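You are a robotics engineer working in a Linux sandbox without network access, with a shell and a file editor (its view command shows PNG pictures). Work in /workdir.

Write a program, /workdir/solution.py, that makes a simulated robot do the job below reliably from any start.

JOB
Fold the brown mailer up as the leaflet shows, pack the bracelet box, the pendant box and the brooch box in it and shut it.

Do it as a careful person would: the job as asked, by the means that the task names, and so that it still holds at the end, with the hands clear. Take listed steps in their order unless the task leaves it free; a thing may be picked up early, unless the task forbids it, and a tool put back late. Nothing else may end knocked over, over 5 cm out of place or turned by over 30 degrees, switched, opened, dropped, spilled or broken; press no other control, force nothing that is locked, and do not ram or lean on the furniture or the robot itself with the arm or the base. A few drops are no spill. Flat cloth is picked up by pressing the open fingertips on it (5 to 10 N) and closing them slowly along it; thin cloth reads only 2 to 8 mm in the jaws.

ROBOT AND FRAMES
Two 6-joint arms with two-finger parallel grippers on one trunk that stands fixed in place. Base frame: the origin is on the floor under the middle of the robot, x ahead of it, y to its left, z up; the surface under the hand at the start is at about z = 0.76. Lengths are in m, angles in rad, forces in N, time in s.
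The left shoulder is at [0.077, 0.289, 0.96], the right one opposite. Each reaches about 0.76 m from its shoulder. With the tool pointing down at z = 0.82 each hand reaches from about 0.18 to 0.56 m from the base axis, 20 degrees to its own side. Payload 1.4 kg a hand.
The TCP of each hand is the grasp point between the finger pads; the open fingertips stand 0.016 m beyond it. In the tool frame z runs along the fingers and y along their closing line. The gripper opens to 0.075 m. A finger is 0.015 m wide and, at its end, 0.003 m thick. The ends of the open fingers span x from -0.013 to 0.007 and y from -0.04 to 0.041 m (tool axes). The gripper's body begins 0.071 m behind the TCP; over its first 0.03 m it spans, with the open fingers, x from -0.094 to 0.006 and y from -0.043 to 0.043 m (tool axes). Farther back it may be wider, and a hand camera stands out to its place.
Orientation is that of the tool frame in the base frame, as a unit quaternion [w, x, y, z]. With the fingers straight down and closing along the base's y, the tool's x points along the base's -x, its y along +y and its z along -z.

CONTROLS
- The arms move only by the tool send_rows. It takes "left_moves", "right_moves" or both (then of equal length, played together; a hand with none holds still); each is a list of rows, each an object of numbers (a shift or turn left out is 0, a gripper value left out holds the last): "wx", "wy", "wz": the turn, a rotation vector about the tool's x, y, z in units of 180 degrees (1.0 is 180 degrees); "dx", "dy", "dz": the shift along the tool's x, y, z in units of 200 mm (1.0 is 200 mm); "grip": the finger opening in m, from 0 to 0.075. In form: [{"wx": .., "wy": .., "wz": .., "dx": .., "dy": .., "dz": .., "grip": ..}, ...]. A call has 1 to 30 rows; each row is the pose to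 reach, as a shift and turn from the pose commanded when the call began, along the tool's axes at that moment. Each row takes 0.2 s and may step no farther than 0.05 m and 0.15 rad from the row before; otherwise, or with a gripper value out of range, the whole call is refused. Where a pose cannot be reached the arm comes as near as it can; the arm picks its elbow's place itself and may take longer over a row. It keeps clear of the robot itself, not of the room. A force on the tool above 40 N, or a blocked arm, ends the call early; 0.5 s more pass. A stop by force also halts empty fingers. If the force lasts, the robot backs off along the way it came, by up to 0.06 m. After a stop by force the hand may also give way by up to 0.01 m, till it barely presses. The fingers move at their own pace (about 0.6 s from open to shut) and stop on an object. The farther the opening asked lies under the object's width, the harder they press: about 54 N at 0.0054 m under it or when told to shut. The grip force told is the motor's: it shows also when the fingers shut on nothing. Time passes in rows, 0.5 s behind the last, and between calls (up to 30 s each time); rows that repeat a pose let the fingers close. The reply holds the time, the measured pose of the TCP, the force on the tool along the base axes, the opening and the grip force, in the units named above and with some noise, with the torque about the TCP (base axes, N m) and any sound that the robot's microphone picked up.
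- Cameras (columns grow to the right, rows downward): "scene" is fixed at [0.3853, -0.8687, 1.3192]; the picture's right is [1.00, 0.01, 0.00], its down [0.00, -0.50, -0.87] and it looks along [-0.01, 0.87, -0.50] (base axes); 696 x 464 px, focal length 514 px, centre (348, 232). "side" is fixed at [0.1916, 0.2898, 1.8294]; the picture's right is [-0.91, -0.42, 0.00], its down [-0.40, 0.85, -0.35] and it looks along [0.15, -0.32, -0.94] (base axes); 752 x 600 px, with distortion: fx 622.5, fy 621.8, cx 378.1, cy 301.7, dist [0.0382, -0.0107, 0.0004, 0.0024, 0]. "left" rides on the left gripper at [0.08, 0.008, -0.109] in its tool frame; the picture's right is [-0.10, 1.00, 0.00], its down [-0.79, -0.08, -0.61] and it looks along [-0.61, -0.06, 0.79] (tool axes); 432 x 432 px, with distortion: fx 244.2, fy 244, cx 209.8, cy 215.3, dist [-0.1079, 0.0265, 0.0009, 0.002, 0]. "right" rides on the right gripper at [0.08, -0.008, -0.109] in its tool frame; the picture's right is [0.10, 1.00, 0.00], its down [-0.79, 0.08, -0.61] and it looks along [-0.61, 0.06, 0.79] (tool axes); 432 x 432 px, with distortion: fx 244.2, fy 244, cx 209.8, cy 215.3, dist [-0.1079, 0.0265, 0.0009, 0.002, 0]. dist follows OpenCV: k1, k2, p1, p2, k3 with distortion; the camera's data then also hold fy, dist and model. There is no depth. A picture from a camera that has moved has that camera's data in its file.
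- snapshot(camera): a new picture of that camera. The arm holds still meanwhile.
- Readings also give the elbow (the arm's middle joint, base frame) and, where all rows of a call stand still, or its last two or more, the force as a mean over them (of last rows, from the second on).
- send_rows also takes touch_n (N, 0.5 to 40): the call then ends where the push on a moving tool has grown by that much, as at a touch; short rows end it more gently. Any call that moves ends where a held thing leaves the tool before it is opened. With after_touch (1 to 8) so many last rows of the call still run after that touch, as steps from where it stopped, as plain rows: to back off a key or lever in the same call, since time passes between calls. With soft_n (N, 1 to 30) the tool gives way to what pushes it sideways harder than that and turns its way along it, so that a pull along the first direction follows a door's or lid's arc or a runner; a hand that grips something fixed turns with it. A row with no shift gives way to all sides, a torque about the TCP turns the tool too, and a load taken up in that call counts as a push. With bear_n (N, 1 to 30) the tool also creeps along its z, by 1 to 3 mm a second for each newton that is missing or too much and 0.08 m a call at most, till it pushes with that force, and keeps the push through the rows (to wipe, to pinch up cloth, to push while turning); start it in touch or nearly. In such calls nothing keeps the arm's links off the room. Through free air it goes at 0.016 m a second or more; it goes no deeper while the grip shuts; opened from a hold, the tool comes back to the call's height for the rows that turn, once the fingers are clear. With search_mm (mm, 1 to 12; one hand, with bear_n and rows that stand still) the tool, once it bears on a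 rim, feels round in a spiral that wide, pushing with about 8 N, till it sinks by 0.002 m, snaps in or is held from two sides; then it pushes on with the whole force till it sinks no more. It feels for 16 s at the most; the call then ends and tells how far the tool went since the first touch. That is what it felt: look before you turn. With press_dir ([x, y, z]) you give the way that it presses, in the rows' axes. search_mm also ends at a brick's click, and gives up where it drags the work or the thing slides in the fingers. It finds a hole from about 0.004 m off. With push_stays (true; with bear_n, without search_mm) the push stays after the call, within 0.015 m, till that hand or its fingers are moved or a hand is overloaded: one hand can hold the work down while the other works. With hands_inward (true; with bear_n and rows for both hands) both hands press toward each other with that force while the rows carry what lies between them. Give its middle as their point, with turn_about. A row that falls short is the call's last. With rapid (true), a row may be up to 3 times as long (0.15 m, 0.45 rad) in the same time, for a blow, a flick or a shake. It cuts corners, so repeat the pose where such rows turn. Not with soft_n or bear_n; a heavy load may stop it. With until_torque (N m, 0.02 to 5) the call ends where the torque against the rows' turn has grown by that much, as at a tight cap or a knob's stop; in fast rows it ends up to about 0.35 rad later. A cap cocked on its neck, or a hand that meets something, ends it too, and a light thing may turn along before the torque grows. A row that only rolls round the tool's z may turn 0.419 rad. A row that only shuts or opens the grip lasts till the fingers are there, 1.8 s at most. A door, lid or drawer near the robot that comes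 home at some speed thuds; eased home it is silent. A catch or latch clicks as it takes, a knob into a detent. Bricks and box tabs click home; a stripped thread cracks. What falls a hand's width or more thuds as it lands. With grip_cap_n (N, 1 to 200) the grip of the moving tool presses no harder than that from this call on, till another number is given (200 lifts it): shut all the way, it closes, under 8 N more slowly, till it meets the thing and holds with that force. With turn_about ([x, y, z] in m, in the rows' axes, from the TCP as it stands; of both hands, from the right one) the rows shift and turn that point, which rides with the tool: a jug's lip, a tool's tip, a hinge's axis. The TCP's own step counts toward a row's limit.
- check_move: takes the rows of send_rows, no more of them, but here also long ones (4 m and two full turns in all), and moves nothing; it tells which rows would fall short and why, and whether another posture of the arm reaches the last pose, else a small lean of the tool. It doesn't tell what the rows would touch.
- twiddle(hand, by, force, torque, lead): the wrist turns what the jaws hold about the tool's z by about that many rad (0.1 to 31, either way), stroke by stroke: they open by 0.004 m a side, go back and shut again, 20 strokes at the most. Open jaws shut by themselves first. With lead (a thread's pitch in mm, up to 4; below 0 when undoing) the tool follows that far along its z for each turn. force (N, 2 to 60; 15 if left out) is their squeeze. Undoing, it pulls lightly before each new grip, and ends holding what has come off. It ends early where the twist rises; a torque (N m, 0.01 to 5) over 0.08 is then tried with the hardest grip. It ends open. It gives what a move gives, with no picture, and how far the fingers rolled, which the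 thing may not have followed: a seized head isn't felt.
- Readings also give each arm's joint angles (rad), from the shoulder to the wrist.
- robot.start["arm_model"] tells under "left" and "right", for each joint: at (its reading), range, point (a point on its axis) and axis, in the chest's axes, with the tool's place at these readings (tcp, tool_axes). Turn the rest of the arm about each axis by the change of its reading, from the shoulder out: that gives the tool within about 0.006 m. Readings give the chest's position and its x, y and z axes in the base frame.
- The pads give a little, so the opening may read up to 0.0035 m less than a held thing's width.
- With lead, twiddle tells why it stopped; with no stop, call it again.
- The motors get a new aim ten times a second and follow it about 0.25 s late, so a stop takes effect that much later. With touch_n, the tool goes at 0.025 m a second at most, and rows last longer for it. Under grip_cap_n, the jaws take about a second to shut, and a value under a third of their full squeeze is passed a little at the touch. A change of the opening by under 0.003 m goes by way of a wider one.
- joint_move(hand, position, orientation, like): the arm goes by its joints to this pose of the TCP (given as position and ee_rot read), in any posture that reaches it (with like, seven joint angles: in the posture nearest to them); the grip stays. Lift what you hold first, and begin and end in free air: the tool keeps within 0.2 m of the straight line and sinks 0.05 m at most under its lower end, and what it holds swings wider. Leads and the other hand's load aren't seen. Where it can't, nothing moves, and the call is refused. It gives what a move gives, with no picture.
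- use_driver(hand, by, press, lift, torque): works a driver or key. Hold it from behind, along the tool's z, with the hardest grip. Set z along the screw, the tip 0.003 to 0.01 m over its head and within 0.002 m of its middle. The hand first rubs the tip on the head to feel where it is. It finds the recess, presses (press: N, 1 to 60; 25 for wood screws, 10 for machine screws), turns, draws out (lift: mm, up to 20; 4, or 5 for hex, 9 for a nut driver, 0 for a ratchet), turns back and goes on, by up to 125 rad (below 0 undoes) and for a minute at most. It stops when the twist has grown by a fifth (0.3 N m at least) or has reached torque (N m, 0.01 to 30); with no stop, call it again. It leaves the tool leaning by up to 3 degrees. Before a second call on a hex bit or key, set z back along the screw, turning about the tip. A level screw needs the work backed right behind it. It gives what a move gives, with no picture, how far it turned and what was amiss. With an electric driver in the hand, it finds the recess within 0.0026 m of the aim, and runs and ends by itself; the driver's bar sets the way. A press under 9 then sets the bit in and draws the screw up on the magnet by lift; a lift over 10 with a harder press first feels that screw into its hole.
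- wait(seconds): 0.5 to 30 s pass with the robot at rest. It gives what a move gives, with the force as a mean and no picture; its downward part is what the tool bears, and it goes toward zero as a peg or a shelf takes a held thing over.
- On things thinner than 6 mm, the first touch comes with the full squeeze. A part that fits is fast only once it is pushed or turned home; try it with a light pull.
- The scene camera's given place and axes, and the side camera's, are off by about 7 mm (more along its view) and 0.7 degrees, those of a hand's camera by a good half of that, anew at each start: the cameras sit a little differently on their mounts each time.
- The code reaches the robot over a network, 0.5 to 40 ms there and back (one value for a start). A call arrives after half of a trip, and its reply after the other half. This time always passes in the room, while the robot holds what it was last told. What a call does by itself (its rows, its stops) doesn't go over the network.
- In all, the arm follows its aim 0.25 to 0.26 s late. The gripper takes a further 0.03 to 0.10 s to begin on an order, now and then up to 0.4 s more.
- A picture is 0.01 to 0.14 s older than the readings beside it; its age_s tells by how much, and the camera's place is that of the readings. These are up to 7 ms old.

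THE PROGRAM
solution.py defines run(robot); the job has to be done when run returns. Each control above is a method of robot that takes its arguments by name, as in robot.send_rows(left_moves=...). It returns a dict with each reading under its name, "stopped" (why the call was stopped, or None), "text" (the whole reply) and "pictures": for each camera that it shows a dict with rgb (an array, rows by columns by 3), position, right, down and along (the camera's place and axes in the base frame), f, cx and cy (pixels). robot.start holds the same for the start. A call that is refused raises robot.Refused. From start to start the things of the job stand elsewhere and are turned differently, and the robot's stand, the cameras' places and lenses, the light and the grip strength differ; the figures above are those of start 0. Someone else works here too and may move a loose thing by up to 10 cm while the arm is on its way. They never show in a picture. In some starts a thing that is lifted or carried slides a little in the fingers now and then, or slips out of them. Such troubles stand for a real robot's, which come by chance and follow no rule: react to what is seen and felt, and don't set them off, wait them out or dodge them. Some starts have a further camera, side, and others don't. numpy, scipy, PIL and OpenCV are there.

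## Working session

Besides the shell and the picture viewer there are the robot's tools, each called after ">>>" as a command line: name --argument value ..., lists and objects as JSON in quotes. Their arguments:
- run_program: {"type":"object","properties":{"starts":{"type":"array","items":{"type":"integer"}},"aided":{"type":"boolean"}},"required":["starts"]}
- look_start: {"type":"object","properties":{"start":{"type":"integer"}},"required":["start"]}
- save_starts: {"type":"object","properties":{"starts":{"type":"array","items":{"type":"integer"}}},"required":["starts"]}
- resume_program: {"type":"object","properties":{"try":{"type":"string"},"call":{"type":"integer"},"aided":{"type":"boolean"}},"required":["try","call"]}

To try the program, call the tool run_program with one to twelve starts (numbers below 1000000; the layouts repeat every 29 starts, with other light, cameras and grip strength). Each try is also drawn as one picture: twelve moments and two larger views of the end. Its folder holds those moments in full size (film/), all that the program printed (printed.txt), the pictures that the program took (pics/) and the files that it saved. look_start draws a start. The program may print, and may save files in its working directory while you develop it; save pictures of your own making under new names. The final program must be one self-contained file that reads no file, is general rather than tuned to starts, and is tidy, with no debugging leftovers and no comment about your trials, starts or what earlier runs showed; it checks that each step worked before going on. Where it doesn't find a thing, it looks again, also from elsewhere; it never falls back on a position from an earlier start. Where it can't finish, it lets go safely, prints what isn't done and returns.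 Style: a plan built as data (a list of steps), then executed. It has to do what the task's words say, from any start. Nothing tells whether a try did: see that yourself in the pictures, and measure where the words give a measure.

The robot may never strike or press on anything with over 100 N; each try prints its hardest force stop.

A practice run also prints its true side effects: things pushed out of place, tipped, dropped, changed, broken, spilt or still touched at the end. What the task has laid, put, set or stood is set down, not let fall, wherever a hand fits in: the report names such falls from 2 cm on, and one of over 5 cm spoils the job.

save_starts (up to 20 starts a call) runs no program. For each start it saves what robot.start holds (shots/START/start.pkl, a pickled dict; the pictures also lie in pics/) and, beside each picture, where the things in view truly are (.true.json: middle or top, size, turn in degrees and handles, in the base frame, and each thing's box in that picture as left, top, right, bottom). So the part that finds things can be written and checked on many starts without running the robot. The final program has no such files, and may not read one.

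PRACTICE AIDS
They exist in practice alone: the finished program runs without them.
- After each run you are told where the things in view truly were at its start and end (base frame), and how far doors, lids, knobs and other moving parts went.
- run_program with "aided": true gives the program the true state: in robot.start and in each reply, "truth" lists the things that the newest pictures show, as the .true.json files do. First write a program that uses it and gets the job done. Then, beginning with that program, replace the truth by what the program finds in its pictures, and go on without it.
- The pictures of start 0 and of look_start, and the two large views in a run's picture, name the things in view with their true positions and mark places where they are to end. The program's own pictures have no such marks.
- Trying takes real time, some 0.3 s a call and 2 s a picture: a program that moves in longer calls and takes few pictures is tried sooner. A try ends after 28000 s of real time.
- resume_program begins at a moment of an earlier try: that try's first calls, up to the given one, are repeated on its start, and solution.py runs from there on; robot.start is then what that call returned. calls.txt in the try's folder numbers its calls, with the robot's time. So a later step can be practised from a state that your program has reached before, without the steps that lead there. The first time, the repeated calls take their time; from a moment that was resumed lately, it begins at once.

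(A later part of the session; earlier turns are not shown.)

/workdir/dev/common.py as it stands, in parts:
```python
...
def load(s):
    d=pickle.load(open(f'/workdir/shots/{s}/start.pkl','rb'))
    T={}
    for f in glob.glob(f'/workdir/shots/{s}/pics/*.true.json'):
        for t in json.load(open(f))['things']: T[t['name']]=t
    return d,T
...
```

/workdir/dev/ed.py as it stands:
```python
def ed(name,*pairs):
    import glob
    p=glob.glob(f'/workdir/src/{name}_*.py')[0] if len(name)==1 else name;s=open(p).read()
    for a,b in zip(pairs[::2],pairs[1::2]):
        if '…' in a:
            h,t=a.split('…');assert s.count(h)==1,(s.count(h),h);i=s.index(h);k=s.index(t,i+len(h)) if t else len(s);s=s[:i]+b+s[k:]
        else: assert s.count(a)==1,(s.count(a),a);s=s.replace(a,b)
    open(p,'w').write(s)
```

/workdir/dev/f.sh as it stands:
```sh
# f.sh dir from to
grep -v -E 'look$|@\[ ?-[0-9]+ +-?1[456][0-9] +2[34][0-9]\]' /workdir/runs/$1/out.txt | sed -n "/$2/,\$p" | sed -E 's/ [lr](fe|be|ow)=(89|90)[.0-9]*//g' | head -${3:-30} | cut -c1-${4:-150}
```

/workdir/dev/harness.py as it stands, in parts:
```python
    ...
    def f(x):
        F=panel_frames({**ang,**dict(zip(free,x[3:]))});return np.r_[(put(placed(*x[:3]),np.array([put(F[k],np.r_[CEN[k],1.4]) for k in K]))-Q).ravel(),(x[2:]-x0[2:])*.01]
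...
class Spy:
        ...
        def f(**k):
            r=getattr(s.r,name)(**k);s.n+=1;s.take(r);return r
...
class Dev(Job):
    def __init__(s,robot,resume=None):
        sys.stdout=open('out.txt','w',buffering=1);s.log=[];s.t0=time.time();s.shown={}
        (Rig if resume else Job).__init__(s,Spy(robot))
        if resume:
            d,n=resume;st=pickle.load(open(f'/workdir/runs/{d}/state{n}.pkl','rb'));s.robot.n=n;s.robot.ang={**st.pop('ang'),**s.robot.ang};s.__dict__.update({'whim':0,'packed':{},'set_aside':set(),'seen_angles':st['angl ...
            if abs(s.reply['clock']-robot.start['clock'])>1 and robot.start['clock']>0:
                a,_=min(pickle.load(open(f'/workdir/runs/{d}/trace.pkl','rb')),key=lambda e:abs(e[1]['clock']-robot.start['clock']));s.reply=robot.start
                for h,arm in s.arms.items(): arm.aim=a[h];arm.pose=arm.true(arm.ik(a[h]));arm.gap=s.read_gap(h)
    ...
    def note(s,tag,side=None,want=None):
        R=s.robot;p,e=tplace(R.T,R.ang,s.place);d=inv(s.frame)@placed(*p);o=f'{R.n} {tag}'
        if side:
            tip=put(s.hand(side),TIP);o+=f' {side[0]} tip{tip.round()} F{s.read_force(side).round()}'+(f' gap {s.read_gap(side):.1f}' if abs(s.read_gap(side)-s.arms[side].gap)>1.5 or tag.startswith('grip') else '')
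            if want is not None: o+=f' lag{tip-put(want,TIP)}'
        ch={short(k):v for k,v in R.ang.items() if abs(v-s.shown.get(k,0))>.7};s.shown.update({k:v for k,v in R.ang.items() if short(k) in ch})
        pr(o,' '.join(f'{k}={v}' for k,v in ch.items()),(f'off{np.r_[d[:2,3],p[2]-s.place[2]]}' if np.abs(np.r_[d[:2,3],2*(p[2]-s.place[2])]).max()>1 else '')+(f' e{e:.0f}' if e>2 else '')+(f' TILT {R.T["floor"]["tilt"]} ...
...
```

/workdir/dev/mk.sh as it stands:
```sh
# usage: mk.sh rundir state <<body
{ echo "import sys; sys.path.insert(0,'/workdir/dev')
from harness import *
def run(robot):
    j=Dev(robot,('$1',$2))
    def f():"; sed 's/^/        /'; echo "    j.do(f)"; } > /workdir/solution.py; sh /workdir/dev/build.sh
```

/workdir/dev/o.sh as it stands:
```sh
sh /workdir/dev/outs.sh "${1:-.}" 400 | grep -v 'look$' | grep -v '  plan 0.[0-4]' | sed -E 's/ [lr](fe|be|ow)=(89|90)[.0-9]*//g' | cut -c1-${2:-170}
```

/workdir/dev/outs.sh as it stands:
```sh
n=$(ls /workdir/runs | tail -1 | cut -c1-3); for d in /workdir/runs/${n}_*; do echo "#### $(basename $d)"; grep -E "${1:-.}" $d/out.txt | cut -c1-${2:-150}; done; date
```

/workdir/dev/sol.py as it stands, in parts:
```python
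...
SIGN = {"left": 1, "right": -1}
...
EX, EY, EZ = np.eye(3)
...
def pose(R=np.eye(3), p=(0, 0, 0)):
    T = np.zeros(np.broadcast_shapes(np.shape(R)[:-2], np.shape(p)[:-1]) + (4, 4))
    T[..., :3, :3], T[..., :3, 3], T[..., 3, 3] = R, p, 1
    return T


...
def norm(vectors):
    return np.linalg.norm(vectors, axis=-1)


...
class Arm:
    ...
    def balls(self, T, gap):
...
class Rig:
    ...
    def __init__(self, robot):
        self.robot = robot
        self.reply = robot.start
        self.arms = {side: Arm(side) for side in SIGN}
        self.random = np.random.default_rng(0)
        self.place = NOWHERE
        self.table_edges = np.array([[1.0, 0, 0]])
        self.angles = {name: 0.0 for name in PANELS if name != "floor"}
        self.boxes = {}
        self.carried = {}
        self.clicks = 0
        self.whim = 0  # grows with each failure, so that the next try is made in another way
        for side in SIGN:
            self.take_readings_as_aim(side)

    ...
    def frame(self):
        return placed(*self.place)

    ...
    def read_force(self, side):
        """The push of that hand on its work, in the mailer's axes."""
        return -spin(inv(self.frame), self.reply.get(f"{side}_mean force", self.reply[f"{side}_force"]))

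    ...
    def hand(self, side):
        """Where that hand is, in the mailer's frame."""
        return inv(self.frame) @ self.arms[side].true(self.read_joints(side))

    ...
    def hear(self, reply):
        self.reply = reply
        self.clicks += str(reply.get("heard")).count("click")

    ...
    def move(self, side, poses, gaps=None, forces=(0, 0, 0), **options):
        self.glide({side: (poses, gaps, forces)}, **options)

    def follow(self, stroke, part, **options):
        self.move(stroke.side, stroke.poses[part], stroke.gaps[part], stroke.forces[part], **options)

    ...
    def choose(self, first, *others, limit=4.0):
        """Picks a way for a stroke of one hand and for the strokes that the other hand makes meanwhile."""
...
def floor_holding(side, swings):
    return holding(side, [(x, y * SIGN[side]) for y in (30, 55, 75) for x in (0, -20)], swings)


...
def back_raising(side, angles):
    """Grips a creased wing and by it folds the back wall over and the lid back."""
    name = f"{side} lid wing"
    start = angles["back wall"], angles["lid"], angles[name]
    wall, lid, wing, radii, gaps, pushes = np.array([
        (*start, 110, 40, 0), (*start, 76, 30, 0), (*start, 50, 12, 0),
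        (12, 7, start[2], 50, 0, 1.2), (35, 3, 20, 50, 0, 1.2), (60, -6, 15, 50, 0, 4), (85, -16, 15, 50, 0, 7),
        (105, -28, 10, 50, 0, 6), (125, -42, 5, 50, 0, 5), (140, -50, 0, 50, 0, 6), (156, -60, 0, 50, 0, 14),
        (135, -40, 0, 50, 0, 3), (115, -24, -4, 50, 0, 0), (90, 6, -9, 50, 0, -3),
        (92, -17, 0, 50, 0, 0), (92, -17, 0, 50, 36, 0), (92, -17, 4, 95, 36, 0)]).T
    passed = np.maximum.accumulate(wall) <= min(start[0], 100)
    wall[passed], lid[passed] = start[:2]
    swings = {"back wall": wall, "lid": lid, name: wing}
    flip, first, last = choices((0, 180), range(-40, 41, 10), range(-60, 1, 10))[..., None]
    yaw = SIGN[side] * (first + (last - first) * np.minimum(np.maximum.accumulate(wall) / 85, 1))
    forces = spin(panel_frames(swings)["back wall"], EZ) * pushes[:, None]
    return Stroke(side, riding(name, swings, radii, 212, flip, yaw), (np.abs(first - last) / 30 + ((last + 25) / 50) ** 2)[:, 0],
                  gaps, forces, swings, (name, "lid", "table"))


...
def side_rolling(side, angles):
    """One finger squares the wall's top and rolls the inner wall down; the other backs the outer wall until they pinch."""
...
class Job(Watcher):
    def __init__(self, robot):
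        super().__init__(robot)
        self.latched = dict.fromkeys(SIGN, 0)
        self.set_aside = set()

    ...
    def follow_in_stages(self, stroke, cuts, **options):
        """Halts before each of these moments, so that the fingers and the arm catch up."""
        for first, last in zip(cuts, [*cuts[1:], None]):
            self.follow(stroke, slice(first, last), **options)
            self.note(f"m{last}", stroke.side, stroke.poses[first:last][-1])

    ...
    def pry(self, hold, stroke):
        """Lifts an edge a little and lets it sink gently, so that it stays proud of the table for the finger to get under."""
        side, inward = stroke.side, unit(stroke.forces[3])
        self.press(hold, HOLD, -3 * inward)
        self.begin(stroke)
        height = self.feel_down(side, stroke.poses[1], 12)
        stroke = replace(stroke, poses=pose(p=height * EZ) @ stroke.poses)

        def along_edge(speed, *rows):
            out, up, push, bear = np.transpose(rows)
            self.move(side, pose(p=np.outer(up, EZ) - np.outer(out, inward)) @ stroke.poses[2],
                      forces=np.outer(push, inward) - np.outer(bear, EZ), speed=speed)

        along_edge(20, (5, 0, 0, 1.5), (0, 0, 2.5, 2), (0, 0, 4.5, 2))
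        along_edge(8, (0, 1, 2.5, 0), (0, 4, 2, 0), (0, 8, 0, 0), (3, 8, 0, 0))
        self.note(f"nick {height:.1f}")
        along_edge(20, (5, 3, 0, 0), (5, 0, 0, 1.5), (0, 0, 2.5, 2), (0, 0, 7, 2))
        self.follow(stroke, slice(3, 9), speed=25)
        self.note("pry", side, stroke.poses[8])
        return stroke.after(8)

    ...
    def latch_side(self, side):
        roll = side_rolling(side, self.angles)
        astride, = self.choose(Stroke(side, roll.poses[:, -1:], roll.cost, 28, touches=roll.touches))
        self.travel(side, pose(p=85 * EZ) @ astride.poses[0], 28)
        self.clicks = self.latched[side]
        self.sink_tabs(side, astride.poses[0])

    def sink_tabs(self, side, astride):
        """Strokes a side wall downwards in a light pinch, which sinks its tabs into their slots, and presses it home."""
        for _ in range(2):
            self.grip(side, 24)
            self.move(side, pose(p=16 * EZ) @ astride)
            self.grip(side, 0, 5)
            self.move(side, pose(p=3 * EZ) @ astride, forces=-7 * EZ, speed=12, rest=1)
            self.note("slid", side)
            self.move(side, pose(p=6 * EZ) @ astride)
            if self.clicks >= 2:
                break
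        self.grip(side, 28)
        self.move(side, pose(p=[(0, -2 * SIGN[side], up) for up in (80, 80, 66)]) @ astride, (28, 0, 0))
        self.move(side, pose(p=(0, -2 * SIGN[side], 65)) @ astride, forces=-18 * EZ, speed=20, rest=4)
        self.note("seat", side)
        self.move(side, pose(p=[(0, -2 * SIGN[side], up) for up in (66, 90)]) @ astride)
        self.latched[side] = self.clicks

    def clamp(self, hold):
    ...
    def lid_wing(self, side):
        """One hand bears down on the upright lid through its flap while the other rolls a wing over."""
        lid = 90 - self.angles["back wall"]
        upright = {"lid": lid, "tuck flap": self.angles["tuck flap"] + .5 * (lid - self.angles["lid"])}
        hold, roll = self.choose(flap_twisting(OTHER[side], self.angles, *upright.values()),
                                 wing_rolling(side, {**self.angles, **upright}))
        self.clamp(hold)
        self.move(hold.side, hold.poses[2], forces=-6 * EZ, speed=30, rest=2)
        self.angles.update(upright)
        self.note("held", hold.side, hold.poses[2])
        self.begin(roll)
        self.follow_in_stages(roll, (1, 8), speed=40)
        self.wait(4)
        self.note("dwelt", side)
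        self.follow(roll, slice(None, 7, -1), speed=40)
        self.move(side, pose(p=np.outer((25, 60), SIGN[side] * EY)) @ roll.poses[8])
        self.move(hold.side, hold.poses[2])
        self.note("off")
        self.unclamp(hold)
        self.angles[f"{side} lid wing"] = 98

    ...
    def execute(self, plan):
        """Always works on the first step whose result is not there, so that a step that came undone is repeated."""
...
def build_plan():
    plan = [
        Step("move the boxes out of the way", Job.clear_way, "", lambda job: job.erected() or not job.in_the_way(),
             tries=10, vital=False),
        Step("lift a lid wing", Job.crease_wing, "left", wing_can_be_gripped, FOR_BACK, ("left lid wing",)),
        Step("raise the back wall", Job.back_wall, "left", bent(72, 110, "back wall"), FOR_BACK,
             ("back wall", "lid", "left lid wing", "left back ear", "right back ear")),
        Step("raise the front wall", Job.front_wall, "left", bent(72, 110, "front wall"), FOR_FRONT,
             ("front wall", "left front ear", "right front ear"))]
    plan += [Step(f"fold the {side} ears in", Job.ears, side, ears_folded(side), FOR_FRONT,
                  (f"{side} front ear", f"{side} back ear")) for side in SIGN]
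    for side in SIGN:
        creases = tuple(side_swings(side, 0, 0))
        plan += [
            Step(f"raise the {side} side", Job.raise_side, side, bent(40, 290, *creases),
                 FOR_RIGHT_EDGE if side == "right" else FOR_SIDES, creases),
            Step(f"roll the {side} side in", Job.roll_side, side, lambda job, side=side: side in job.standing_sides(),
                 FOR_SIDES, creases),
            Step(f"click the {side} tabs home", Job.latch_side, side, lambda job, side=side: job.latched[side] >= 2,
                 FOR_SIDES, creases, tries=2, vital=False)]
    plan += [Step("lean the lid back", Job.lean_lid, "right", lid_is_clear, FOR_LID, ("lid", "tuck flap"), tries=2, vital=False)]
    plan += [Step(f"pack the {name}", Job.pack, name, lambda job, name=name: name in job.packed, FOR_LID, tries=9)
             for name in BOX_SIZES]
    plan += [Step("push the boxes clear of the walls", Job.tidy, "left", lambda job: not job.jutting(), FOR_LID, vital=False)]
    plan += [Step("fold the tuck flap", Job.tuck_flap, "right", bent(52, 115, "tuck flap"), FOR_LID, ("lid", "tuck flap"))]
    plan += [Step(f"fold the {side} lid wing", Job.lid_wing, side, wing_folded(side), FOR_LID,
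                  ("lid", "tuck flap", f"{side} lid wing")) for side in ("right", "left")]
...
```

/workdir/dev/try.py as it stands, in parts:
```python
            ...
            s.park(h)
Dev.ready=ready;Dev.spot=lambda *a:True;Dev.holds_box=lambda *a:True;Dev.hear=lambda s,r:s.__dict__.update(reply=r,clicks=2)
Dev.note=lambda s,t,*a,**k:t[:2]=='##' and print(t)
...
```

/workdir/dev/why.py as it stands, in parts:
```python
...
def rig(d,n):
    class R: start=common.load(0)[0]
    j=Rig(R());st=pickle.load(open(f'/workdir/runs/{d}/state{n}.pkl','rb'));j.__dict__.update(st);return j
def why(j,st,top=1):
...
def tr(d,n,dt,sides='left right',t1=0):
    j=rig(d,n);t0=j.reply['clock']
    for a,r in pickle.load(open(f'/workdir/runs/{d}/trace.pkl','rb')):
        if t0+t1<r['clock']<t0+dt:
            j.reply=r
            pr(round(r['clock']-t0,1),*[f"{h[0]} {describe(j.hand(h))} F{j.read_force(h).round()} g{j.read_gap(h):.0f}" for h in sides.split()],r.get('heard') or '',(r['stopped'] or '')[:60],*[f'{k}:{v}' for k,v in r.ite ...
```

>>> resume_program --try "080_start295" --call 123 --aided true

```text
start 295: the program ran to its end; ended at 245 s after 22 calls; force stops 0; side effects: sample mailer is still touched; sample mailer left dust is still touched; picture: runs/082_start295/film.png
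truly, at the start (base frame, m): brown mailer middle [0.383, 0.129, 0.761], turned -98.0 degrees; bracelet box middle [0.332, -0.202, 0.769], turned 156.0 degrees; brown mailer inside top [0.387, 0.128, 0.763], turned -98.0 degrees; pendant box middle [0.534, -0.173, 0.769], turned -10.0 degrees; brooch box middle [0.64, -0.115, 0.769], turned -15.0 degrees; brown mailer front wall middle [0.282, 0.143, 0.761], turned to 0.0 degrees (shut 90.0, open 0.0); brown mailer right inner wall middle [0.352, -0.09, 0.761], turned to 0.0 degrees (shut 90.0, open 0.0); brown mailer right wall top middle [0.357, -0.052, 0.761], turned to 0.0 degrees (shut 90.0, open 0.0); brown mailer right front ear middle [0.264, 0.009, 0.761], turned to -0.0 degrees (shut 90.0, open 0.0); brown mailer right outer wall middle [0.363, -0.014, 0.761], turned to 0.0 degrees (shut 90.0, open 0.0); brown mailer left front ear middle [0.302, 0.277, 0.761], turned to -0.0 degrees (shut 90.0, open 0.0); brown mailer left outer wall middle [0.403, 0.272, 0.761], turned to 0.0 degrees (shut 90.0, open 0.0); brown mailer back wall middle [0.484, 0.115, 0.761], turned to -0.0 degrees (shut 90.0, open 0.0); brown mailer left wall top middle [0.408, 0.31, 0.761], turned to 0.0 degrees (shut 90.0, open 0.0); brown mailer right back ear middle [0.464, -0.019, 0.761], turned to 0.0 degrees (shut 90.0, open 0.0); brown mailer left back ear middle [0.501, 0.249, 0.761], turned to 0.0 degrees (shut 90.0, open 0.0)
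truly, at the end (base frame, m): brown mailer middle [0.368, 0.139, 0.761], turned -66.0 degrees; bracelet box middle [0.332, -0.202, 0.769], turned 156.0 degrees; brown mailer inside top [0.372, 0.141, 0.763], turned -66.0 degrees; pendant box middle [0.534, -0.173, 0.769], turned -10.0 degrees; brooch box middle [0.64, -0.115, 0.769], turned -15.0 degrees; brown mailer left lid wing middle [0.324, 0.255, 0.87], turned to 3.0 degrees (shut 90.0, open 0.0); brown mailer front wall middle [0.275, 0.097, 0.762], turned to 0.9 degrees (shut 90.0, open 0.0); brown mailer back wall middle [0.403, 0.155, 0.783], turned to 142.7 degrees (shut 90.0, open 0.0); brown mailer lid middle [0.376, 0.143, 0.87], turned to -52.0 degrees (shut 90.0, open 0.0); brown mailer left back ear middle [0.353, 0.279, 0.788], turned to -14.6 degrees (shut 90.0, open 0.0); brown mailer left outer wall middle [0.309, 0.27, 0.761], turned to 0.0 degrees (shut 90.0, open 0.0); brown mailer left wall top middle [0.293, 0.305, 0.762], turned to 0.5 degrees (shut 90.0, open 0.0); brown mailer left inner wall middle [0.277, 0.34, 0.762], turned to -0.0 degrees (shut 90.0, open 0.0); brown mailer right outer wall middle [0.428, 0.008, 0.761], turned to 0.0 degrees (shut 90.0, open 0.0); brown mailer right front ear middle [0.332, -0.026, 0.762], turned to 0.0 degrees (shut 90.0, open 0.0); brown mailer right back ear middle [0.463, 0.035, 0.788], turned to -14.6 degrees (shut 90.0, open 0.0)
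truly, parts that move: brown mailer front wall turns from 90 (shut) to 0 (open) degrees: 0 at the start, 0 to 0.9 on the way, 0.9 at the end; brown mailer right inner wall turns from 90 (shut) to 0 (open) degrees: 0 at the start, 0 to 0 on the way, -0 at the end; brown mailer right wall top turns from 90 (shut) to 0 (open) degrees: 0 at the start, 0 to 0.4 on the way, 0.4 at the end; brown mailer right front ear turns from 90 (shut) to 0 (open) degrees: -0 at the start, -0 to 0.1 on the way, 0 at the end; brown mailer right outer wall turns from 90 (shut) to 0 (open) degrees: 0 at the start, 0 to 0 on the way, 0 at the end; brown mailer left front ear turns from 90 (shut) to 0 (open) degrees: -0 at the start, -0 to 0.1 on the way, 0.1 at the end; brown mailer left outer wall turns from 90 (shut) to 0 (open) degrees: 0 at the start, 0 to 0 on the way, 0 at the end; brown mailer back wall turns from 90 (shut) to 0 (open) degrees: -0 at the start, -0 to 142.7 on the way, 142.7 at the end
```

```bash
cd /workdir; sh dev/o.sh
```

```text
#### 082_start295
138 m2 yaw -90 pad[211 148 1] T[0 0 -1] g55.3 l tip[210 124 16] F[0 0 0] gap 2.0 lag[-0.6 1.1 0.1] llw=28.1 off[1.1 1 0.1]
139 m3 yaw -95 pad[212 148 3] T[-1 -1 7] g55.2 l tip[200 123 53] F[-1 2 3] gap 2.0 lag[1.9 0.2 0.5] bw=13.0 l=3.3 off[1.4 0.9 -0.3]
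140 m4 yaw -109 pad[216 148 4] T[-2 -2 6] g54.8 l tip[176 126 92] F[-2 -1 3] gap 2.0 lag[5.4 -0.3 0] fw=0.8 bw=30.6 llw=21.2 l=6.5 off[2.1 0.2 -0.7] e3 TILT 1
141 m5 yaw -124 pad[216 145 0] T[0 -3 5] g54.8 l tip[137 128 120] F[-6 -3 -1] gap 2.3 lag[5.8 -1.6 1.8] bw=55.8 llw=16.9 l=-0.1 off[1.8 -0.7 -1.4]
142 m6 yaw -139 pad[216 146 1] T[-2 -8 5] g55.0 l tip[90 132 135] F[-8 -8 -10] gap 2.3 lag[5.3 -1.2 4.2] bw=78.5 llw=17.7 l=-7.0 off[1.7 -0.9 -1.5]
143 m7 yaw -140 pad[213 148 1] T[1 -6 3] g54.8 l tip[65 134 133] F[-5 -8 -19] gap 2.3 lag[10.1 0.6 4.5] bw=90.3 llw=12.7 l=-8.4 off[1.6 -1.2 -1.5]
144 m8 yaw -140 pad[216 149 -2] T[0 -5 2] g54.8 l tip[25 137 118] F[-4 -4 -5] gap 2.0 lag[-5 2.4 -0.2] bw=131.1 llw=7.8 l=-48.2 off[1.5 -1 -1.4]
145 m9 yaw -140 pad[215 150 -1] T[-5 -7 2] g55.0 l tip[ 9 138 106] F[-3 -9 -14] gap 2.0 lag[-2.9 3.2 0.4] bw=142.6 rbe=-14.5 lbe=-14.5 llw=3.0 l=-51.9 off[1.5 -1.1 -1.4]
end clock 245 real 111 cpu 2
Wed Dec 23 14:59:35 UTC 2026
```

```bash
cd /workdir/dev; for d in ../runs/080_* ../runs/073_*; do echo "${d#*start} $(grep -A7 '## roll the left' $d/out.txt | head -8 | grep -E 'plan|limit at' | head -2 | sed -E 's/Trouble.*/STOP/; s/@\[[^]]*\]$//' | tr -s ' ' | tr '\n' ' ') $(grep -B1 '## roll the left' $d/out.txt | head -1 | cut -d' ' -f4-)"; done; cat > q.py <<'E'
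from why import *
for a,r in pickle.load(open('/workdir/runs/080_start301/trace.pkl','rb')):
    if r['stopped'] and 'limit' in r['stopped']: print({k:v for k,v in r.items() if not k.startswith(('left','right','chest'))})
tr('080_start301',368,45,'right',24)
E
python3 q.py; grep -h '## raise the right' -A3 ../runs/080_start30[012]/out.txt | grep plan
```

```text
290  plan 1.55 2.16 r r45 l28 t-120 @[ 0 -30 4] | l r4 l28 t137   [424 124 -3] low=37 lwt=39
295  
297  plan 1.55 2.16 r r45 l28 t-120 @[ 0 -30 4] | l r4 l28 t137   [429 70 -4] low=37 lwt=37
299  plan 1.42 1.72 r r-45 l15 t180 @[ 0 -30 3] | l r3 l25 t128   [424 139 -3] low=36 lwt=44 liw=-4
300  plan 1.62 2.11 r r-45 l15 t180 @[ 0 -30 3] | l r4 l28 t137   [430 138 -7] low=36 lwt=38
301  plan 1.59 2.09 r r-45 l15 t180 @[ 0 -30 3] | l r4 l28 t137  STOP  [436 144 -6] low=32 lwt=52
302  plan 1.40 1.69 r r-45 l15 t180 @[ 0 -30 3] | l r3 l25 t128   [423 143 -4] low=28 lwt=53
306  plan 1.66 2.15 r r-45 l15 t180 @[ 0 -30 3] | l r4 l28 t137  STOP  [438 141 -3] low=36 lwt=44 liw=-4
308  plan 1.40 1.70 r r-45 l15 t180 @[ 0 -30 3] | l r3 l25 t128   [427 140 -4] low=36 lwt=44 liw=-4
310  plan 1.73 2.03 r r-45 l15 t180 @[ 0 -30 3] | l r3 l25 t128   [423 138 -3] low=27 lwt=57
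314  plan 1.55 2.14 r r0 l15 t-120 @[-20 -30 3] | l r4 l28 t137   [423 140 -3] low=36 lwt=44 liw=-4
316  plan 1.38 1.68 r r-45 l15 t180 @[ 0 -30 3] | l r3 l25 t128   [433 147 -5] low=36 lwt=45
1  plan 1.39 1.68 r r-45 l15 t180 @[ 0 -30 3] | l r3 l25 t128   [422 155 -3] low=36 lwt=38
13  plan 1.41 1.70 r r-45 l15 t180 @[ 0 -30 3] | l r3 l25 t128  STOP  [419 151 -2] low=29 lwt=56
14  plan 1.55 2.16 r r90 l28 t-100 @[ 0 -30 4] | l r4 l28 t137   [423 124 -4] low=36 lwt=41
17  plan 1.55 2.16 r r45 l28 t-120 @[ 0 -30 4] | l r4 l28 t137   [420 147 -2] low=36 lwt=41
19  
2  plan 1.39 1.69 r r-45 l15 t180 @[ 0 -30 3] | l r3 l25 t128   [438 141 -3] low=36 lwt=39
3  plan 1.81 2.41 r r90 l28 t-100 @[ 0 -30 4] | l r4 l28 t137   [425 118 -3] low=37 lwt=42
4  plan 1.30 1.45 r r-45 l15 t180 @[ 0 -30 3] | l r2 l22 t117   [421 141 -3] low=38 lwt=37
6  plan 1.55 2.16 r r90 l28 t-100 @[ 0 -30 4] | l r4 l28 t137   [426 119 -3] low=36 lwt=42
8  plan 1.92 2.76 r r0 l15 t-120 @[-20 -30 3] | l r4 l32 t144  STOP  [427 141 -5] bw=81 low=48 lwt=5 llw=64
{'stopped': 'stopped in row 4 (right hand): the force on the tool passed its limit at 40 N (the readings are from after the stop); the commanded pose is now the measured one', 'clock': 589.1, 'stops so far': '1, the hardest at 40 N', 'stopped in row 4 (right hand)': 'the force on the tool passed its limit at 40 N (the readings are from after the stop); the commanded pose is now the measured one'}
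26.1 r r0 l11 t-150 @[ -8 -236 11] F[0 0 0] g50
28.8 r r0 l12 t-141 @[ -6 -223 5] F[1 5 0] g50
32.3 r r-3 l38 t-105 @[ -7 -217 73] F[-2 1 1] g50
37.1 r r-2 l28 t-109 @[-8 -59 79] F[-1 0 0] g50
  plan 0.00 0.32 l r-0 l28 t160 @[ 0 30  4] | r r-1 l12 t-149 @[  -6 -236    3]
  plan 0.00 0.32 l r-0 l28 t160 @[ 0 30  4] | r r-1 l12 t-149 @[  -6 -236    3]
  plan 0.00 0.32 l r-0 l28 t160 @[ 0 30  4] | r r-1 l12 t-149 @[  -6 -236    3]
  plan 0.00 0.32 l r-0 l28 t160 @[ 0 30  4] | r r-1 l12 t-149 @[  -6 -236    3]
  plan 0.00 0.32 l r-0 l28 t160 @[ 0 30  4] | r r-1 l12 t-149 @[  -6 -236    3]
  plan 0.18 0.38 l r45 l15 t180 @[ 0 30  3] | r r-1 l12 t-149 @[  -6 -236    3]
```

```bash
cd /workdir/dev; cat > q.py <<'E'
from why import *
j=rig('080_start301',292);roll=side_rolling('left',j.angles);H=floor_holding('right',roll.angles);why(j,H);why(j,roll)
h,r=Job.choose(j,H,roll);A=j.arms['right'].balls(j.frame@h.poses[0],0);B=j.arms['left'].balls(j.frame@r.poses,r.gaps)
d=norm(B[:,:,None]-A)-BALL_RADII[:,None]-BALL_RADII;print(d.min((1,2)),[np.unravel_index(x.argmin(),x.shape) for x in d][-1],r.gaps)
for d,k in (('080_start302',0),('080_start300',0)):
    n=int([l for l in open(f'/workdir/runs/{d}/out.txt') if '## raise the right' in l][0].split()[0]);print(d);tr(d,n,36,'right',22)
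E
python3 q.py;  grep -h '## raise the right' -A5 ../runs/080_start3*/out.txt | grep -E 'nick' | cut -d' ' -f3- | sed 's/ [a-z]*=[-0-9.]*//g' | tr '\n' ';';  sh f.sh 080_start306 '## roll the left' 9 130 | tail -6
```

```text
cramp 0.01 cost 0.05 r-45 l15 t180 @[ 0 -30 3] -> r-45 l15 t180 @[ 0 -30 3] joint2 m0 0.22 body 0.0
cramp 1.55 cost 0.44 r4 l28 t137 @[-2 189 52] -> r0 l20 t-180 @[-2 105 8] joint3 m0 0.85 | f m10 b0 2 body 0.0
[170.5 145.8 128.6 105.4  72.8  68.2  72.7  83.1  89.3  67.1  47.8  31.5  41.3] (np.int64(50), np.int64(50)) [ 9.   9.   9.  25.4 63.9 53.4 38.3 30.2 20.  35.3 43.3 26.8  9.6]
080_start302
24.3 r r0 l11 t-150 @[ -8 -235 8] F[-1 0 1] g50
27.0 r r0 l11 t-143 @[ -9 -226 4] F[2 6 -3] g50
31.0 r r-3 l38 t-105 @[ -9 -219 69] F[0 1 2] g50
35.9 r r-2 l30 t-110 @[-7 -56 83] F[0 1 -4] g50
080_start300
23.5 r r-1 l11 t-150 @[ -8 -233 9] F[0 -1 0] g50
26.2 r r-1 l12 t-144 @[ -7 -225 4] F[0 6 -4] g50
30.0 r r-3 l38 t-106 @[ -7 -218 68] F[0 0 1] g50
34.7 r r-2 l30 t-110 @[-7 -54 82] F[-1 2 -3] g50
0.1 off[-1.1 0.7 0.2];-0.6 off[-2.4 2.8 0.4];-0.8 off[-2 1.9 0.2];-0.7 off[-1.8 2.1 0.2];-0.6 off[-1.5 2.5 0.2];0.1;-0.5 off[-2.2 1.6 0.4];-0.3 off[-1.3 1.4 0.2];-0.1 off[-1.8 1.1 0.2];-0.7 off[-1.6 1.4 0.3];-0.8 off[-1.9 1.9 0.2];346 m9 l tip[-2 101 51] F[ 3 -5 -18] gap 21.7 lag[0.3 4.3 -0.4] bw=86.3 lwt=99.4 liw=43.2 lbe=91.4 off[-1.3 0 0.2]
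347 m11 l tip[0 88 9] F[0 -1 -2] gap 45.0 lag[2.2 -0.4 0.1] liw=50.6 off[-1.3 0 0.2]
348 STOP stopped in row 4 (right hand): the force on the tool passed its limit [0.4, 0.9, 6.6] [0.3, -0.9, 0.9] lwt=69.2 liw=109.7
Trouble while trying to roll the left side in: an arm was stopped: stopped in row 4 (right hand): the force on the tool passed its
SEEN [2 -1 0] 0.94 lwt 90/69 liw 90/110
== 359 t680 [438 135 -3] lwt=90 liw=90
```

```bash
cd /workdir/dev; cat > q.py <<'E'
from why import *
def t2(d,tag,k=0):
    n=int([l for l in open(f'/workdir/runs/{d}/out.txt') if '## '+tag in l][k].split()[0]);j=rig(d,n);t0=j.reply['clock'];o=[]
    for a,r in pickle.load(open(f'/workdir/runs/{d}/trace.pkl','rb')):
        if t0<r['clock']<t0+36:
            j.reply=r;H=j.hand('right');p=min((put(H,TIP+s*25*EY) for s in (1,-1)),key=lambda p:p[1])
            if p[2]<12 and p[1]<-240: o.append('%.1f,%.1f(%.0f,%.0f)'%(p[1]+254.5,p[2],*j.read_force('right')[1:]))
    print(d[-3:],' '.join(o[-5:]))
for k in range(4): t2('080_start301','raise the right',k)
for s in (290,297,299,300,302,306,308,310,314,316): t2(f'080_start{s}','raise the right')
E
python3 q.py; grep -h '## raise the right' -A5 ../runs/080_start*/out.txt | grep -E 'nick' | cut -d' ' -f4- | sed 's/ *off.*//' | tr '\n' ';'
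```

```text
301 -10.1,0.2(0,-2) -10.2,-0.2(-0,-7) 5.7,0.6(1,-1) -6.4,9.1(-0,0) 6.7,1.7(5,0)
301 -10.0,-0.0(-0,-1) -10.1,-0.4(0,-5) 5.1,1.2(2,1) -6.6,8.3(-1,0) 6.3,1.0(4,0)
301 -10.4,1.1(0,-1) -10.4,-0.2(1,-4) 5.5,0.6(2,-0) -6.7,8.6(-1,-0) 7.0,0.9(6,0)
301 -9.6,-0.0(-1,-2) -9.7,-0.2(-0,-5) 5.7,0.8(1,0) -5.7,8.4(0,0) 6.8,1.0(4,1)
290 -7.9,0.4(0,-1) -7.9,0.0(-0,-5) -3.5,0.3(4,-6) -5.1,6.5(-0,-0) 6.0,0.5(4,-2)
297 -7.1,5.7(0,-0) -7.7,0.4(0,-3) 3.4,0.8(4,-1) -1.7,8.3(-1,0) 4.6,0.7(6,-3)
299 -8.2,6.8(0,-1) -8.8,0.6(-0,-3) 4.0,0.8(3,-2) -5.5,6.6(1,-1) 4.2,0.5(5,-5)
300 -6.7,4.3(-0,-1) -7.1,0.1(1,-5) 0.7,0.4(5,-4) -3.7,6.8(-1,0) 4.8,0.8(6,-4)
302 -7.8,0.9(0,-1) -8.1,0.3(1,-5) 2.9,0.5(4,-3) -5.2,6.1(0,1) 3.9,0.7(6,-3)
306 -11.4,0.4(-0,-2) -11.1,-0.0(0,-5) 3.6,0.8(1,0) -7.8,7.8(-0,0) 4.8,1.0(4,-1)
308 -7.6,0.1(0,-2) -7.9,-0.1(-0,-4) 0.1,0.1(4,-1) -5.3,6.7(-1,-0) 4.8,0.4(5,-3)
310 -8.6,0.8(-0,-1) -8.4,0.1(-0,-4) -1.6,0.4(4,-4) -4.2,7.0(-0,0) 4.5,0.7(5,-2)
314 -5.3,0.9(0,-1) -4.7,-0.7(-0,-4) 4.2,-0.6(3,-2) -2.7,6.0(-1,1) 5.1,0.0(4,-3)
316 -9.1,0.0(1,-0) -9.4,-0.5(-0,-4) -0.5,-0.1(3,-4) -5.3,6.6(0,-0) 6.6,0.2(3,-5)
;;;;;;;;;;;;;;
```

```bash
cd /workdir/dev; cat > e_tmp.py <<'E'
from ed import ed
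ed('g','        stroke = replace(stroke, poses=pose(p=height * EZ) @ stroke.poses)','        stroke = replace(stroke, poses=pose(p=height * EZ + 6 * self.whim * inward) @ stroke.poses)',
'        self.follow(stroke, slice(3, 9), speed=25)','''        more = np.zeros(2)
        for _ in range(2):
            lack = (5, 3) - np.array([inward, -EZ]) @ self.read_force(side)
            self.note(f"lack {lack}")
            if lack.max() < 1:
                break
            more += np.clip(lack, 0, 3)
            along_edge(20, (0, 0, *more + (7, 2)))
        stroke.forces[3:6] += more[0] * inward
        self.follow(stroke, slice(3, 9), speed=25)''',
'''        self.clicks = 0
        self.follow_in_stages(roll, (1, 5, 9, 11), speed=40, rest=3)
''','''        self.latching, self.clicks[side] = side, 0
        self.follow_in_stages(roll, (1, 5, 9, 11), speed=40, rest=3)
        self.move(hold.side, hold.poses[0], forces=hold.forces[0] / 2)
        self.follow(roll, slice(11, None), speed=40, rest=3)
        self.note("rolled", hold.side)
''',
'        self.clicks = self.latched[side]\n','        self.latching = side\n',
'if self.clicks >= 2:','if self.clicks[side] >= 2:',
'        self.latched[side] = self.clicks\n','',
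'        self.latched = dict.fromkeys(SIGN, 0)\n','',
'zip(cuts, [*cuts[1:], None])','zip(cuts, cuts[1:])','roll, (1, 8), speed','roll, (1, 8, None), speed')
ed('d','        self.clicks = 0\n','        self.clicks = Counter()\n        self.latching = None  # the side whose tabs a click would come from\n','self.clicks += str','self.clicks[self.latching] += str')
ed('h','job.latched[side]','job.clicks[side]')
ed('e','((last + 25) / 50) ** 2','((last + 20) / 20) ** 2')
ed('harness.py',"'seen_angles':st['angles'],**st})","'seen_angles':st['angles'],'latching':None,**st,**({'clicks':Counter(st['latched'])} if type(st['clicks'])==int else {})})")
ed('try.py','clicks=2','clicks=Counter(left=2,right=2)')
E
python3 e_tmp.py; cd ..; sh dev/mk.sh 080_start301 368 <<'E'
j.clicks['left']=2
j.execute([s for s in build_plan() if 'right side' in s.name or 'right tabs' in s.name])
E
cd dev; cat lk.py | head -30; python3 lk.py 080_start290:597
```

```text
from ov import *
def lk(d,n,k=1):
    L=pickle.load(open(f'/workdir/runs/{d}/log.pkl','rb'));st=pickle.load(open(f'/workdir/runs/{d}/state{n}.pkl','rb'))
    E=[e for e in L if e['n']<=n][-3:]
    print({short(k):round(v) for k,v in st['angles'].items() if abs(v)>2});print({short(k):t['now'] for e in E for k,t in e['truth'].items() if 'now' in t and abs(t['now'])>2})
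    return overlay([e['view'] for e in E],st['place'],st['angles'],2)
if __name__=='__main__':
    ims=[i for a in sys.argv[1:] for i in lk(a.split(':')[0],int(a.split(':')[1]))];common.montage(ims,3,'a.png',size=(512,480))
{'fw': 89, 'bw': 93, 'l': 84, 'tf': 91, 'lfe': 90, 'lbe': 90, 'low': 90, 'lwt': 90, 'liw': 90, 'llw': 96, 'rfe': 90, 'rbe': 90, 'row': 90, 'rwt': 90, 'riw': 90, 'rlw': 96}
{'lwt': 89.1, 'rwt': 91.8, 'lfe': 89.6, 'llw': 96.3, 'low': 89.6, 'liw': 90.4, 'rfe': 89.6, 'rlw': 95.7, 'row': 89.6, 'riw': 87.6, 'lbe': 89.6}
```

>>> resume_program --try "080_start301" --call 368 --aided true

```text
start 301: the program ran to its end; ended at 844 s after 84 calls; force stops 1, the hardest at 40 N; side effects: none; picture: runs/083_start301/film.png
truly, at the start (base frame, m): brown mailer middle [0.388, 0.13, 0.761], turned -93.0 degrees; bracelet box middle [0.313, -0.217, 0.769], turned -14.0 degrees; brown mailer inside top [0.392, 0.13, 0.763], turned -93.0 degrees; pendant box middle [0.56, -0.208, 0.769], turned 164.0 degrees; brooch box middle [0.514, -0.111, 0.769], turned 17.0 degrees; brown mailer front wall middle [0.287, 0.135, 0.761], turned to 0.0 degrees (shut 90.0, open 0.0); brown mailer right front ear middle [0.281, 0.0, 0.761], turned to -0.0 degrees (shut 90.0, open 0.0); brown mailer right outer wall middle [0.381, -0.014, 0.761], turned to 0.0 degrees (shut 90.0, open 0.0); brown mailer left front ear middle [0.294, 0.27, 0.761], turned to -0.0 degrees (shut 90.0, open 0.0); brown mailer left outer wall middle [0.395, 0.274, 0.761], turned to 0.0 degrees (shut 90.0, open 0.0); earbud case lid middle [0.385, -0.629, 0.788], turned to -0.0 degrees (shut 0.0, open 105.0); brown mailer back wall middle [0.49, 0.125, 0.761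], turned to -0.0 degrees (shut 90.0, open 0.0); phone middle [0.368, -0.623, 0.765], turned -144.0 degrees; brown mailer right wall top middle [0.38, -0.052, 0.761], turned to 0.0 degrees (shut 90.0, open 0.0); earbud case middle [0.385, -0.63, 0.776], turned -105.0 degrees; brown mailer left wall top middle [0.397, 0.313, 0.761], turned to 0.0 degrees (shut 90.0, open 0.0)
truly, at the end (base frame, m): brown mailer middle [0.426, 0.127, 0.761], turned -92.0 degrees; bracelet box middle [0.313, -0.217, 0.769], turned -14.0 degrees; brown mailer inside top [0.43, 0.127, 0.763], turned -92.0 degrees; pendant box middle [0.56, -0.208, 0.769], turned 164.0 degrees; brooch box middle [0.457, -0.266, 0.769], turned 140.0 degrees; brown mailer right lid wing middle [0.505, 0.0, 0.897], turned to -1.4 degrees (shut 90.0, open 0.0); brown mailer left lid wing middle [0.512, 0.247, 0.897], turned to 5.0 degrees (shut 90.0, open 0.0); brown mailer right wall top middle [0.421, 0.022, 0.833], turned to 81.7 degrees (shut 90.0, open 0.0); brown mailer left wall top middle [0.43, 0.232, 0.832], turned to 93.8 degrees (shut 90.0, open 0.0); brown mailer tuck flap middle [0.527, 0.123, 0.991], turned to 0.0 degrees (shut 90.0, open 0.0); brown mailer right front ear middle [0.383, 0.023, 0.797], turned to 89.6 degrees (shut 90.0, open 0.0); brown mailer left front ear middle [0.392, 0.233, 0.797], turned to 89.6 degrees (shut 90.0, open 0.0); brown mailer right outer wall middle [0.421, 0.018, 0.797], turned to 89.6 degrees (shut 90.0, open 0.0); brown mailer right inner wall middle [0.421, 0.026, 0.798], turned to 97.7 degrees (shut 90.0, open 0.0); brown mailer left outer wall middle [0.43, 0.235, 0.797], turned to 89.6 degrees (shut 90.0, open 0.0); brown mailer left inner wall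 middle [0.43, 0.228, 0.797], turned to 85.6 degrees (shut 90.0, open 0.0)
truly, parts that move: brown mailer front wall turns from 90 (shut) to 0 (open) degrees: 0 at the start, 0 to 156.2 on the way, 87 at the end; brown mailer right front ear turns from 90 (shut) to 0 (open) degrees: -0 at the start, -62 to 153.1 on the way, 89.6 at the end; brown mailer right outer wall turns from 90 (shut) to 0 (open) degrees: 0 at the start, -0.1 to 90.3 on the way, 89.6 at the end; brown mailer left front ear turns from 90 (shut) to 0 (open) degrees: -0 at the start, -56.1 to 150.8 on the way, 89.6 at the end; brown mailer left outer wall turns from 90 (shut) to 0 (open) degrees: 0 at the start, -0.1 to 90.3 on the way, 89.6 at the end; earbud case lid turns from 0 (shut) to 105 (open) degrees: -0 at the start, -0 to -0 on the way, -0 at the end; brown mailer back wall turns from 90 (shut) to 0 (open) degrees: -0 at the start, -0 to 160.8 on the way, 86.5 at the end; brown mailer right wall top turns from 90 (shut) to 0 (open) degrees: 0 at the start, 0 to 98.4 on the way, 81.7 at the end
```

```bash
cd /workdir; sh dev/o.sh
```

```text
#### 083_start301
368 ## raise the right side fw=87.5 rfe=87.5 bw=86.8 lwt=93.9 liw=85.5 llw=4.9 l=-5.6 off[-2.3 2.9 0.3]
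382 nick -0.8 off[-2.4 2.8 0.4]
383 lack [2.1 0.2] off[-2.4 2.8 0.4]
384 lack [-0.9 2.7] off[-2.4 2.8 0.4]
386 pry r tip[ -7 -218 71] F[-1 0 1] lag[-1.1 4.9 6.1] off[-2.4 2.8 0.4]
388 top r tip[-8 -59 78] F[0 0 0] lag[-1.7 -3 -2.3] off[-2.5 2.8 0.3]
== 396 t740 [428 131 -3]
396 ## raise the right side fw=88.2 off[-1.9 2.3 0.2]
410 nick -0.6 off[-1.9 2.2 0.3]
411 lack [2.5 1.3] off[-1.9 2.2 0.3]
412 lack [-1.5 0.9] off[-1.9 2.2 0.3]
413 pry r tip[ -8 -219 69] F[-2 0 2] lag[-2 4.1 4.2] row=14.9 rwt=7.7 riw=6.9 off[-1.8 2.1 0.3]
415 top r tip[-8 -57 83] F[0 1 -4] lag[-1.8 -0.7 2.6] rwt=90.9 riw=8.6 off[-1.9 2 0.2]
== 423 t794 [429 129 -2] row=36 rwt=41
423 ## roll the right side in fw=87.3 rfe=88.2 row=37.9 bw=89.0 rwt=39.5 l=-10.1 riw=-1.5 off[-2.5 1.6 0]
  plan 1.38 1.90 l r-45 l28 t120 @[-20  30   4] | r r-3 l25 t-128 @[  -3 -190   56]
431 m5 r tip[ -5 -125 84] F[1 1 0] lag[-2.3 -4 -0.6] row=78.0 bw=87.1 rwt=60.9 l=-5.6 riw=1.8 off[-2.5 1.6 0.1]
432 m9 r tip[ -4 -101 50] F[ 1 1 -13] gap 22.1 lag[-1.1 -3.4 -2.2] row=88.9 rwt=98.4 riw=45.7 off[-2.5 1.6 0.1]
433 m11 r tip[-4 -89 10] F[0 0 -2] lag[-1.5 -1 1.1] riw=54.7 off[-2.5 1.7 0.1]
435 rolled l tip[-19 30 5] F[0 0 -4] rwt=69.4 riw=109.1 off[-2.2 2.3 0.3]
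436 grip r tip[ -3 -103 10] F[1 0 -4] gap 8.4 riw=110.5 off[-2.1 1.8 0.2]
   TEXT 440 heard: click, click
440 slid r tip[ -5 -106 10] F[0 -2 -7] gap 9.5 rwt=81.8 riw=98.5 off[-2 0.5 0.2]
444 seat r tip[ -7 -108 69] F[ 0 0 -24] riw=97.7 off[-2.5 0.4 0]
== 452 t844 [429 127 -2] rwt=90 riw=90
end clock 844 real 298 cpu 13
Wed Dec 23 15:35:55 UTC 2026
```

View /workdir/tmp/a.png

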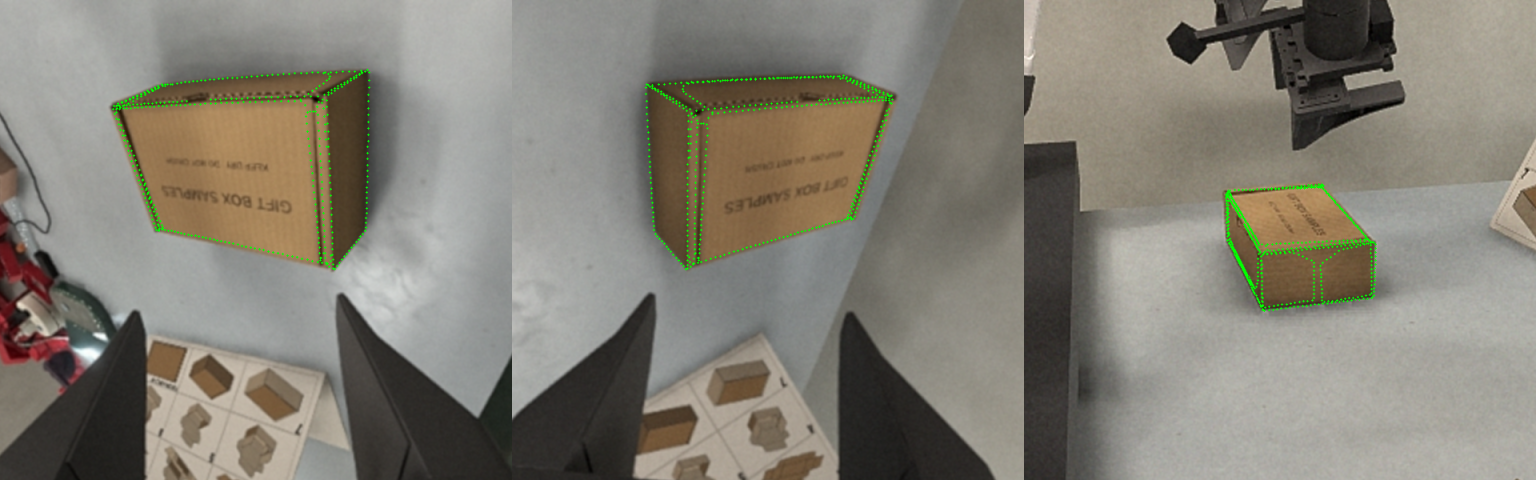

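```bash
cd /workdir/dev; for d in ../runs/080_*; do grep -A14 '## shut' $d/out.txt | grep '^==' | head -1 | sed 's/.*\]//'; done | tr '\n' ';'; echo; cat > q.py <<'E'
from why import *
import glob
def t2(d,tag,side,name):
    L=[l for l in open(f'/workdir/runs/{d}/out.txt') if '## '+tag in l]
    if not L: return '-'
    j=rig(d,int(L[0].split()[0]));t0=j.reply['clock'];o=[];P=PANELS[name]
    for a,r in pickle.load(open(f'/workdir/runs/{d}/trace.pkl','rb')):
        if t0<r['clock']<t0+38:
            j.reply=r;H=j.hand(side);p=max((put(H,TIP+s*25*EY) for s in (1,-1)),key=lambda p:p@P.out);e=P.crease+P.length-p@P.out;F=j.read_force(side)
            if p[2]<12 and abs(e)<15: o.append('%.0f(%.0f,%.0f)'%(e,-F@P.out,-F[2]))
    return o[-3]+'>'+o[-1]
for k in (('lift a lid','left','left lid wing'),('raise the front','left','front wall'),('raise the left','left','left inner wall')):
    print(k[0],*[t2(d.split('/')[-1],*k) for d in sorted(glob.glob('/workdir/runs/080_*'))])
E
python3 q.py; grep -h nick ../runs/080_*/out.txt | grep -oE ' (fw|llw|liw|lwt|low)=[0-9]\.[0-9]' | tr -d '\n'; echo; sh f.sh 080_start316 'dragged' 12 150 | cut -c1-150 | head -9;  sh f.sh 080_start300 '## pack the brac' 12 130 | grep -v 'plan 0.00'
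```

```text
 bw=93 l=84 tf=91; bw=93 l=89 tf=88; fw=86 bw=92 l=90 tf=87; bw=93 l=89 tf=88; bw=93 l=89 tf=88; bw=94 l=84 tf=91; bw=93 l=85 tf=90; bw=93 l=84 tf=91; bw=92 l=90 tf=87; fw=84 bw=92 l=90 tf=87;
lift a lid 0(5,3)>2(6,4) 4(5,0)>5(6,4) 2(3,4)>4(7,1) 2(4,4)>3(5,4) 2(4,1)>3(6,2) 3(4,4)>5(6,-0) 4(3,3)>5(6,3) 2(4,3)>4(5,4) 2(4,4)>3(5,5) 3(3,5)>5(5,2) 2(5,3)>3(7,4) -6(-0,3)>-2(-0,1)
raise the front 3(3,4)>4(7,8) - 3(4,1)>4(5,2) 4(3,2)>5(5,5) 4(3,0)>5(7,4) 3(4,5)>4(7,0) -3(4,10)>6(6,-1) 4(4,3)>5(6,5) 2(4,7)>3(8,3) 4(4,2)>6(8,4) 2(5,8)>4(8,5) 2(3,4)>4(7,6)
raise the left -1(3,4)>3(6,3) - 2(4,4)>3(5,5) 1(2,4)>4(6,4) 3(4,4)>4(7,6) 4(3,1)>5(6,2) 4(4,2)>5(6,6) 2(4,4)>4(6,2) -0(5,5)>4(6,5) 4(3,2)>5(5,3) 3(5,3)>4(7,3) -0(5,8)>5(5,5)
 llw=1.1 llw=1.4 llw=1.4 llw=1.4 llw=1.1 llw=1.2 llw=1.3 llw=1.4 llw=1.3 llw=1.4 llw=1.4 llw=1.2
114 dragged off[0.4 1.6 1.6]
== 119 t202 [372 137 26]
119 ## lift a lid wing
  plan 0.00 0.41 r r135 l40 t-160 @[170   0   4] | l r-0 l6 t90 @[216 140   3]
140 nick -1.8 bw=-0.0 llw=1.2
142 pry l tip[212 121 51] F[1 -1 2] lag[-3.5 -7.2 -0.4] llw=38.5
143 creased l tip[213 107 63] F[1 -1 2] lag[-2.6 -4 -1.5] llw=56.9
146 off llw=28.2 off[-1.1 -0.4 -0.2]
== 151 t262 [371 136 26] llw=26
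404 ## pack the bracelet box lwt=91.1 l=-8.6 off[-1.8 -1 -0.2]
  plan 0.35 1.04 r r51 l24 t-129 @[ -91 -404    4]
spot brac True [3 1] 0
406 moved [-0.4 0.5] 0 l=-7.2 off[-1.6 -1 0]
409 grip r tip[-93 -404 4] F[0 0 0] gap 40.6 lag[-0.7 -0.3 0] off[-1.6 -1 0]
413 grip down r tip[36 1 12] F[3 2 -4] gap 40.6 lag[-1.6 -1.5 -0.1] off[-1.9 -1 -0.2]
420 tray bracelet box 0.74 l=-8.4 off[-2.1 -0.8 -0.1]
SEEN [2 1 0] 0.89 ?rbe
== 420 t795 [418 123 0]
420 ## pack the pendant box off[-2.1 -0.8 -0.1]
  plan 0.67 2.43 r r35 l52 t-145 @[  61 -340    8]
spot pend True [-2 -1] 0
```

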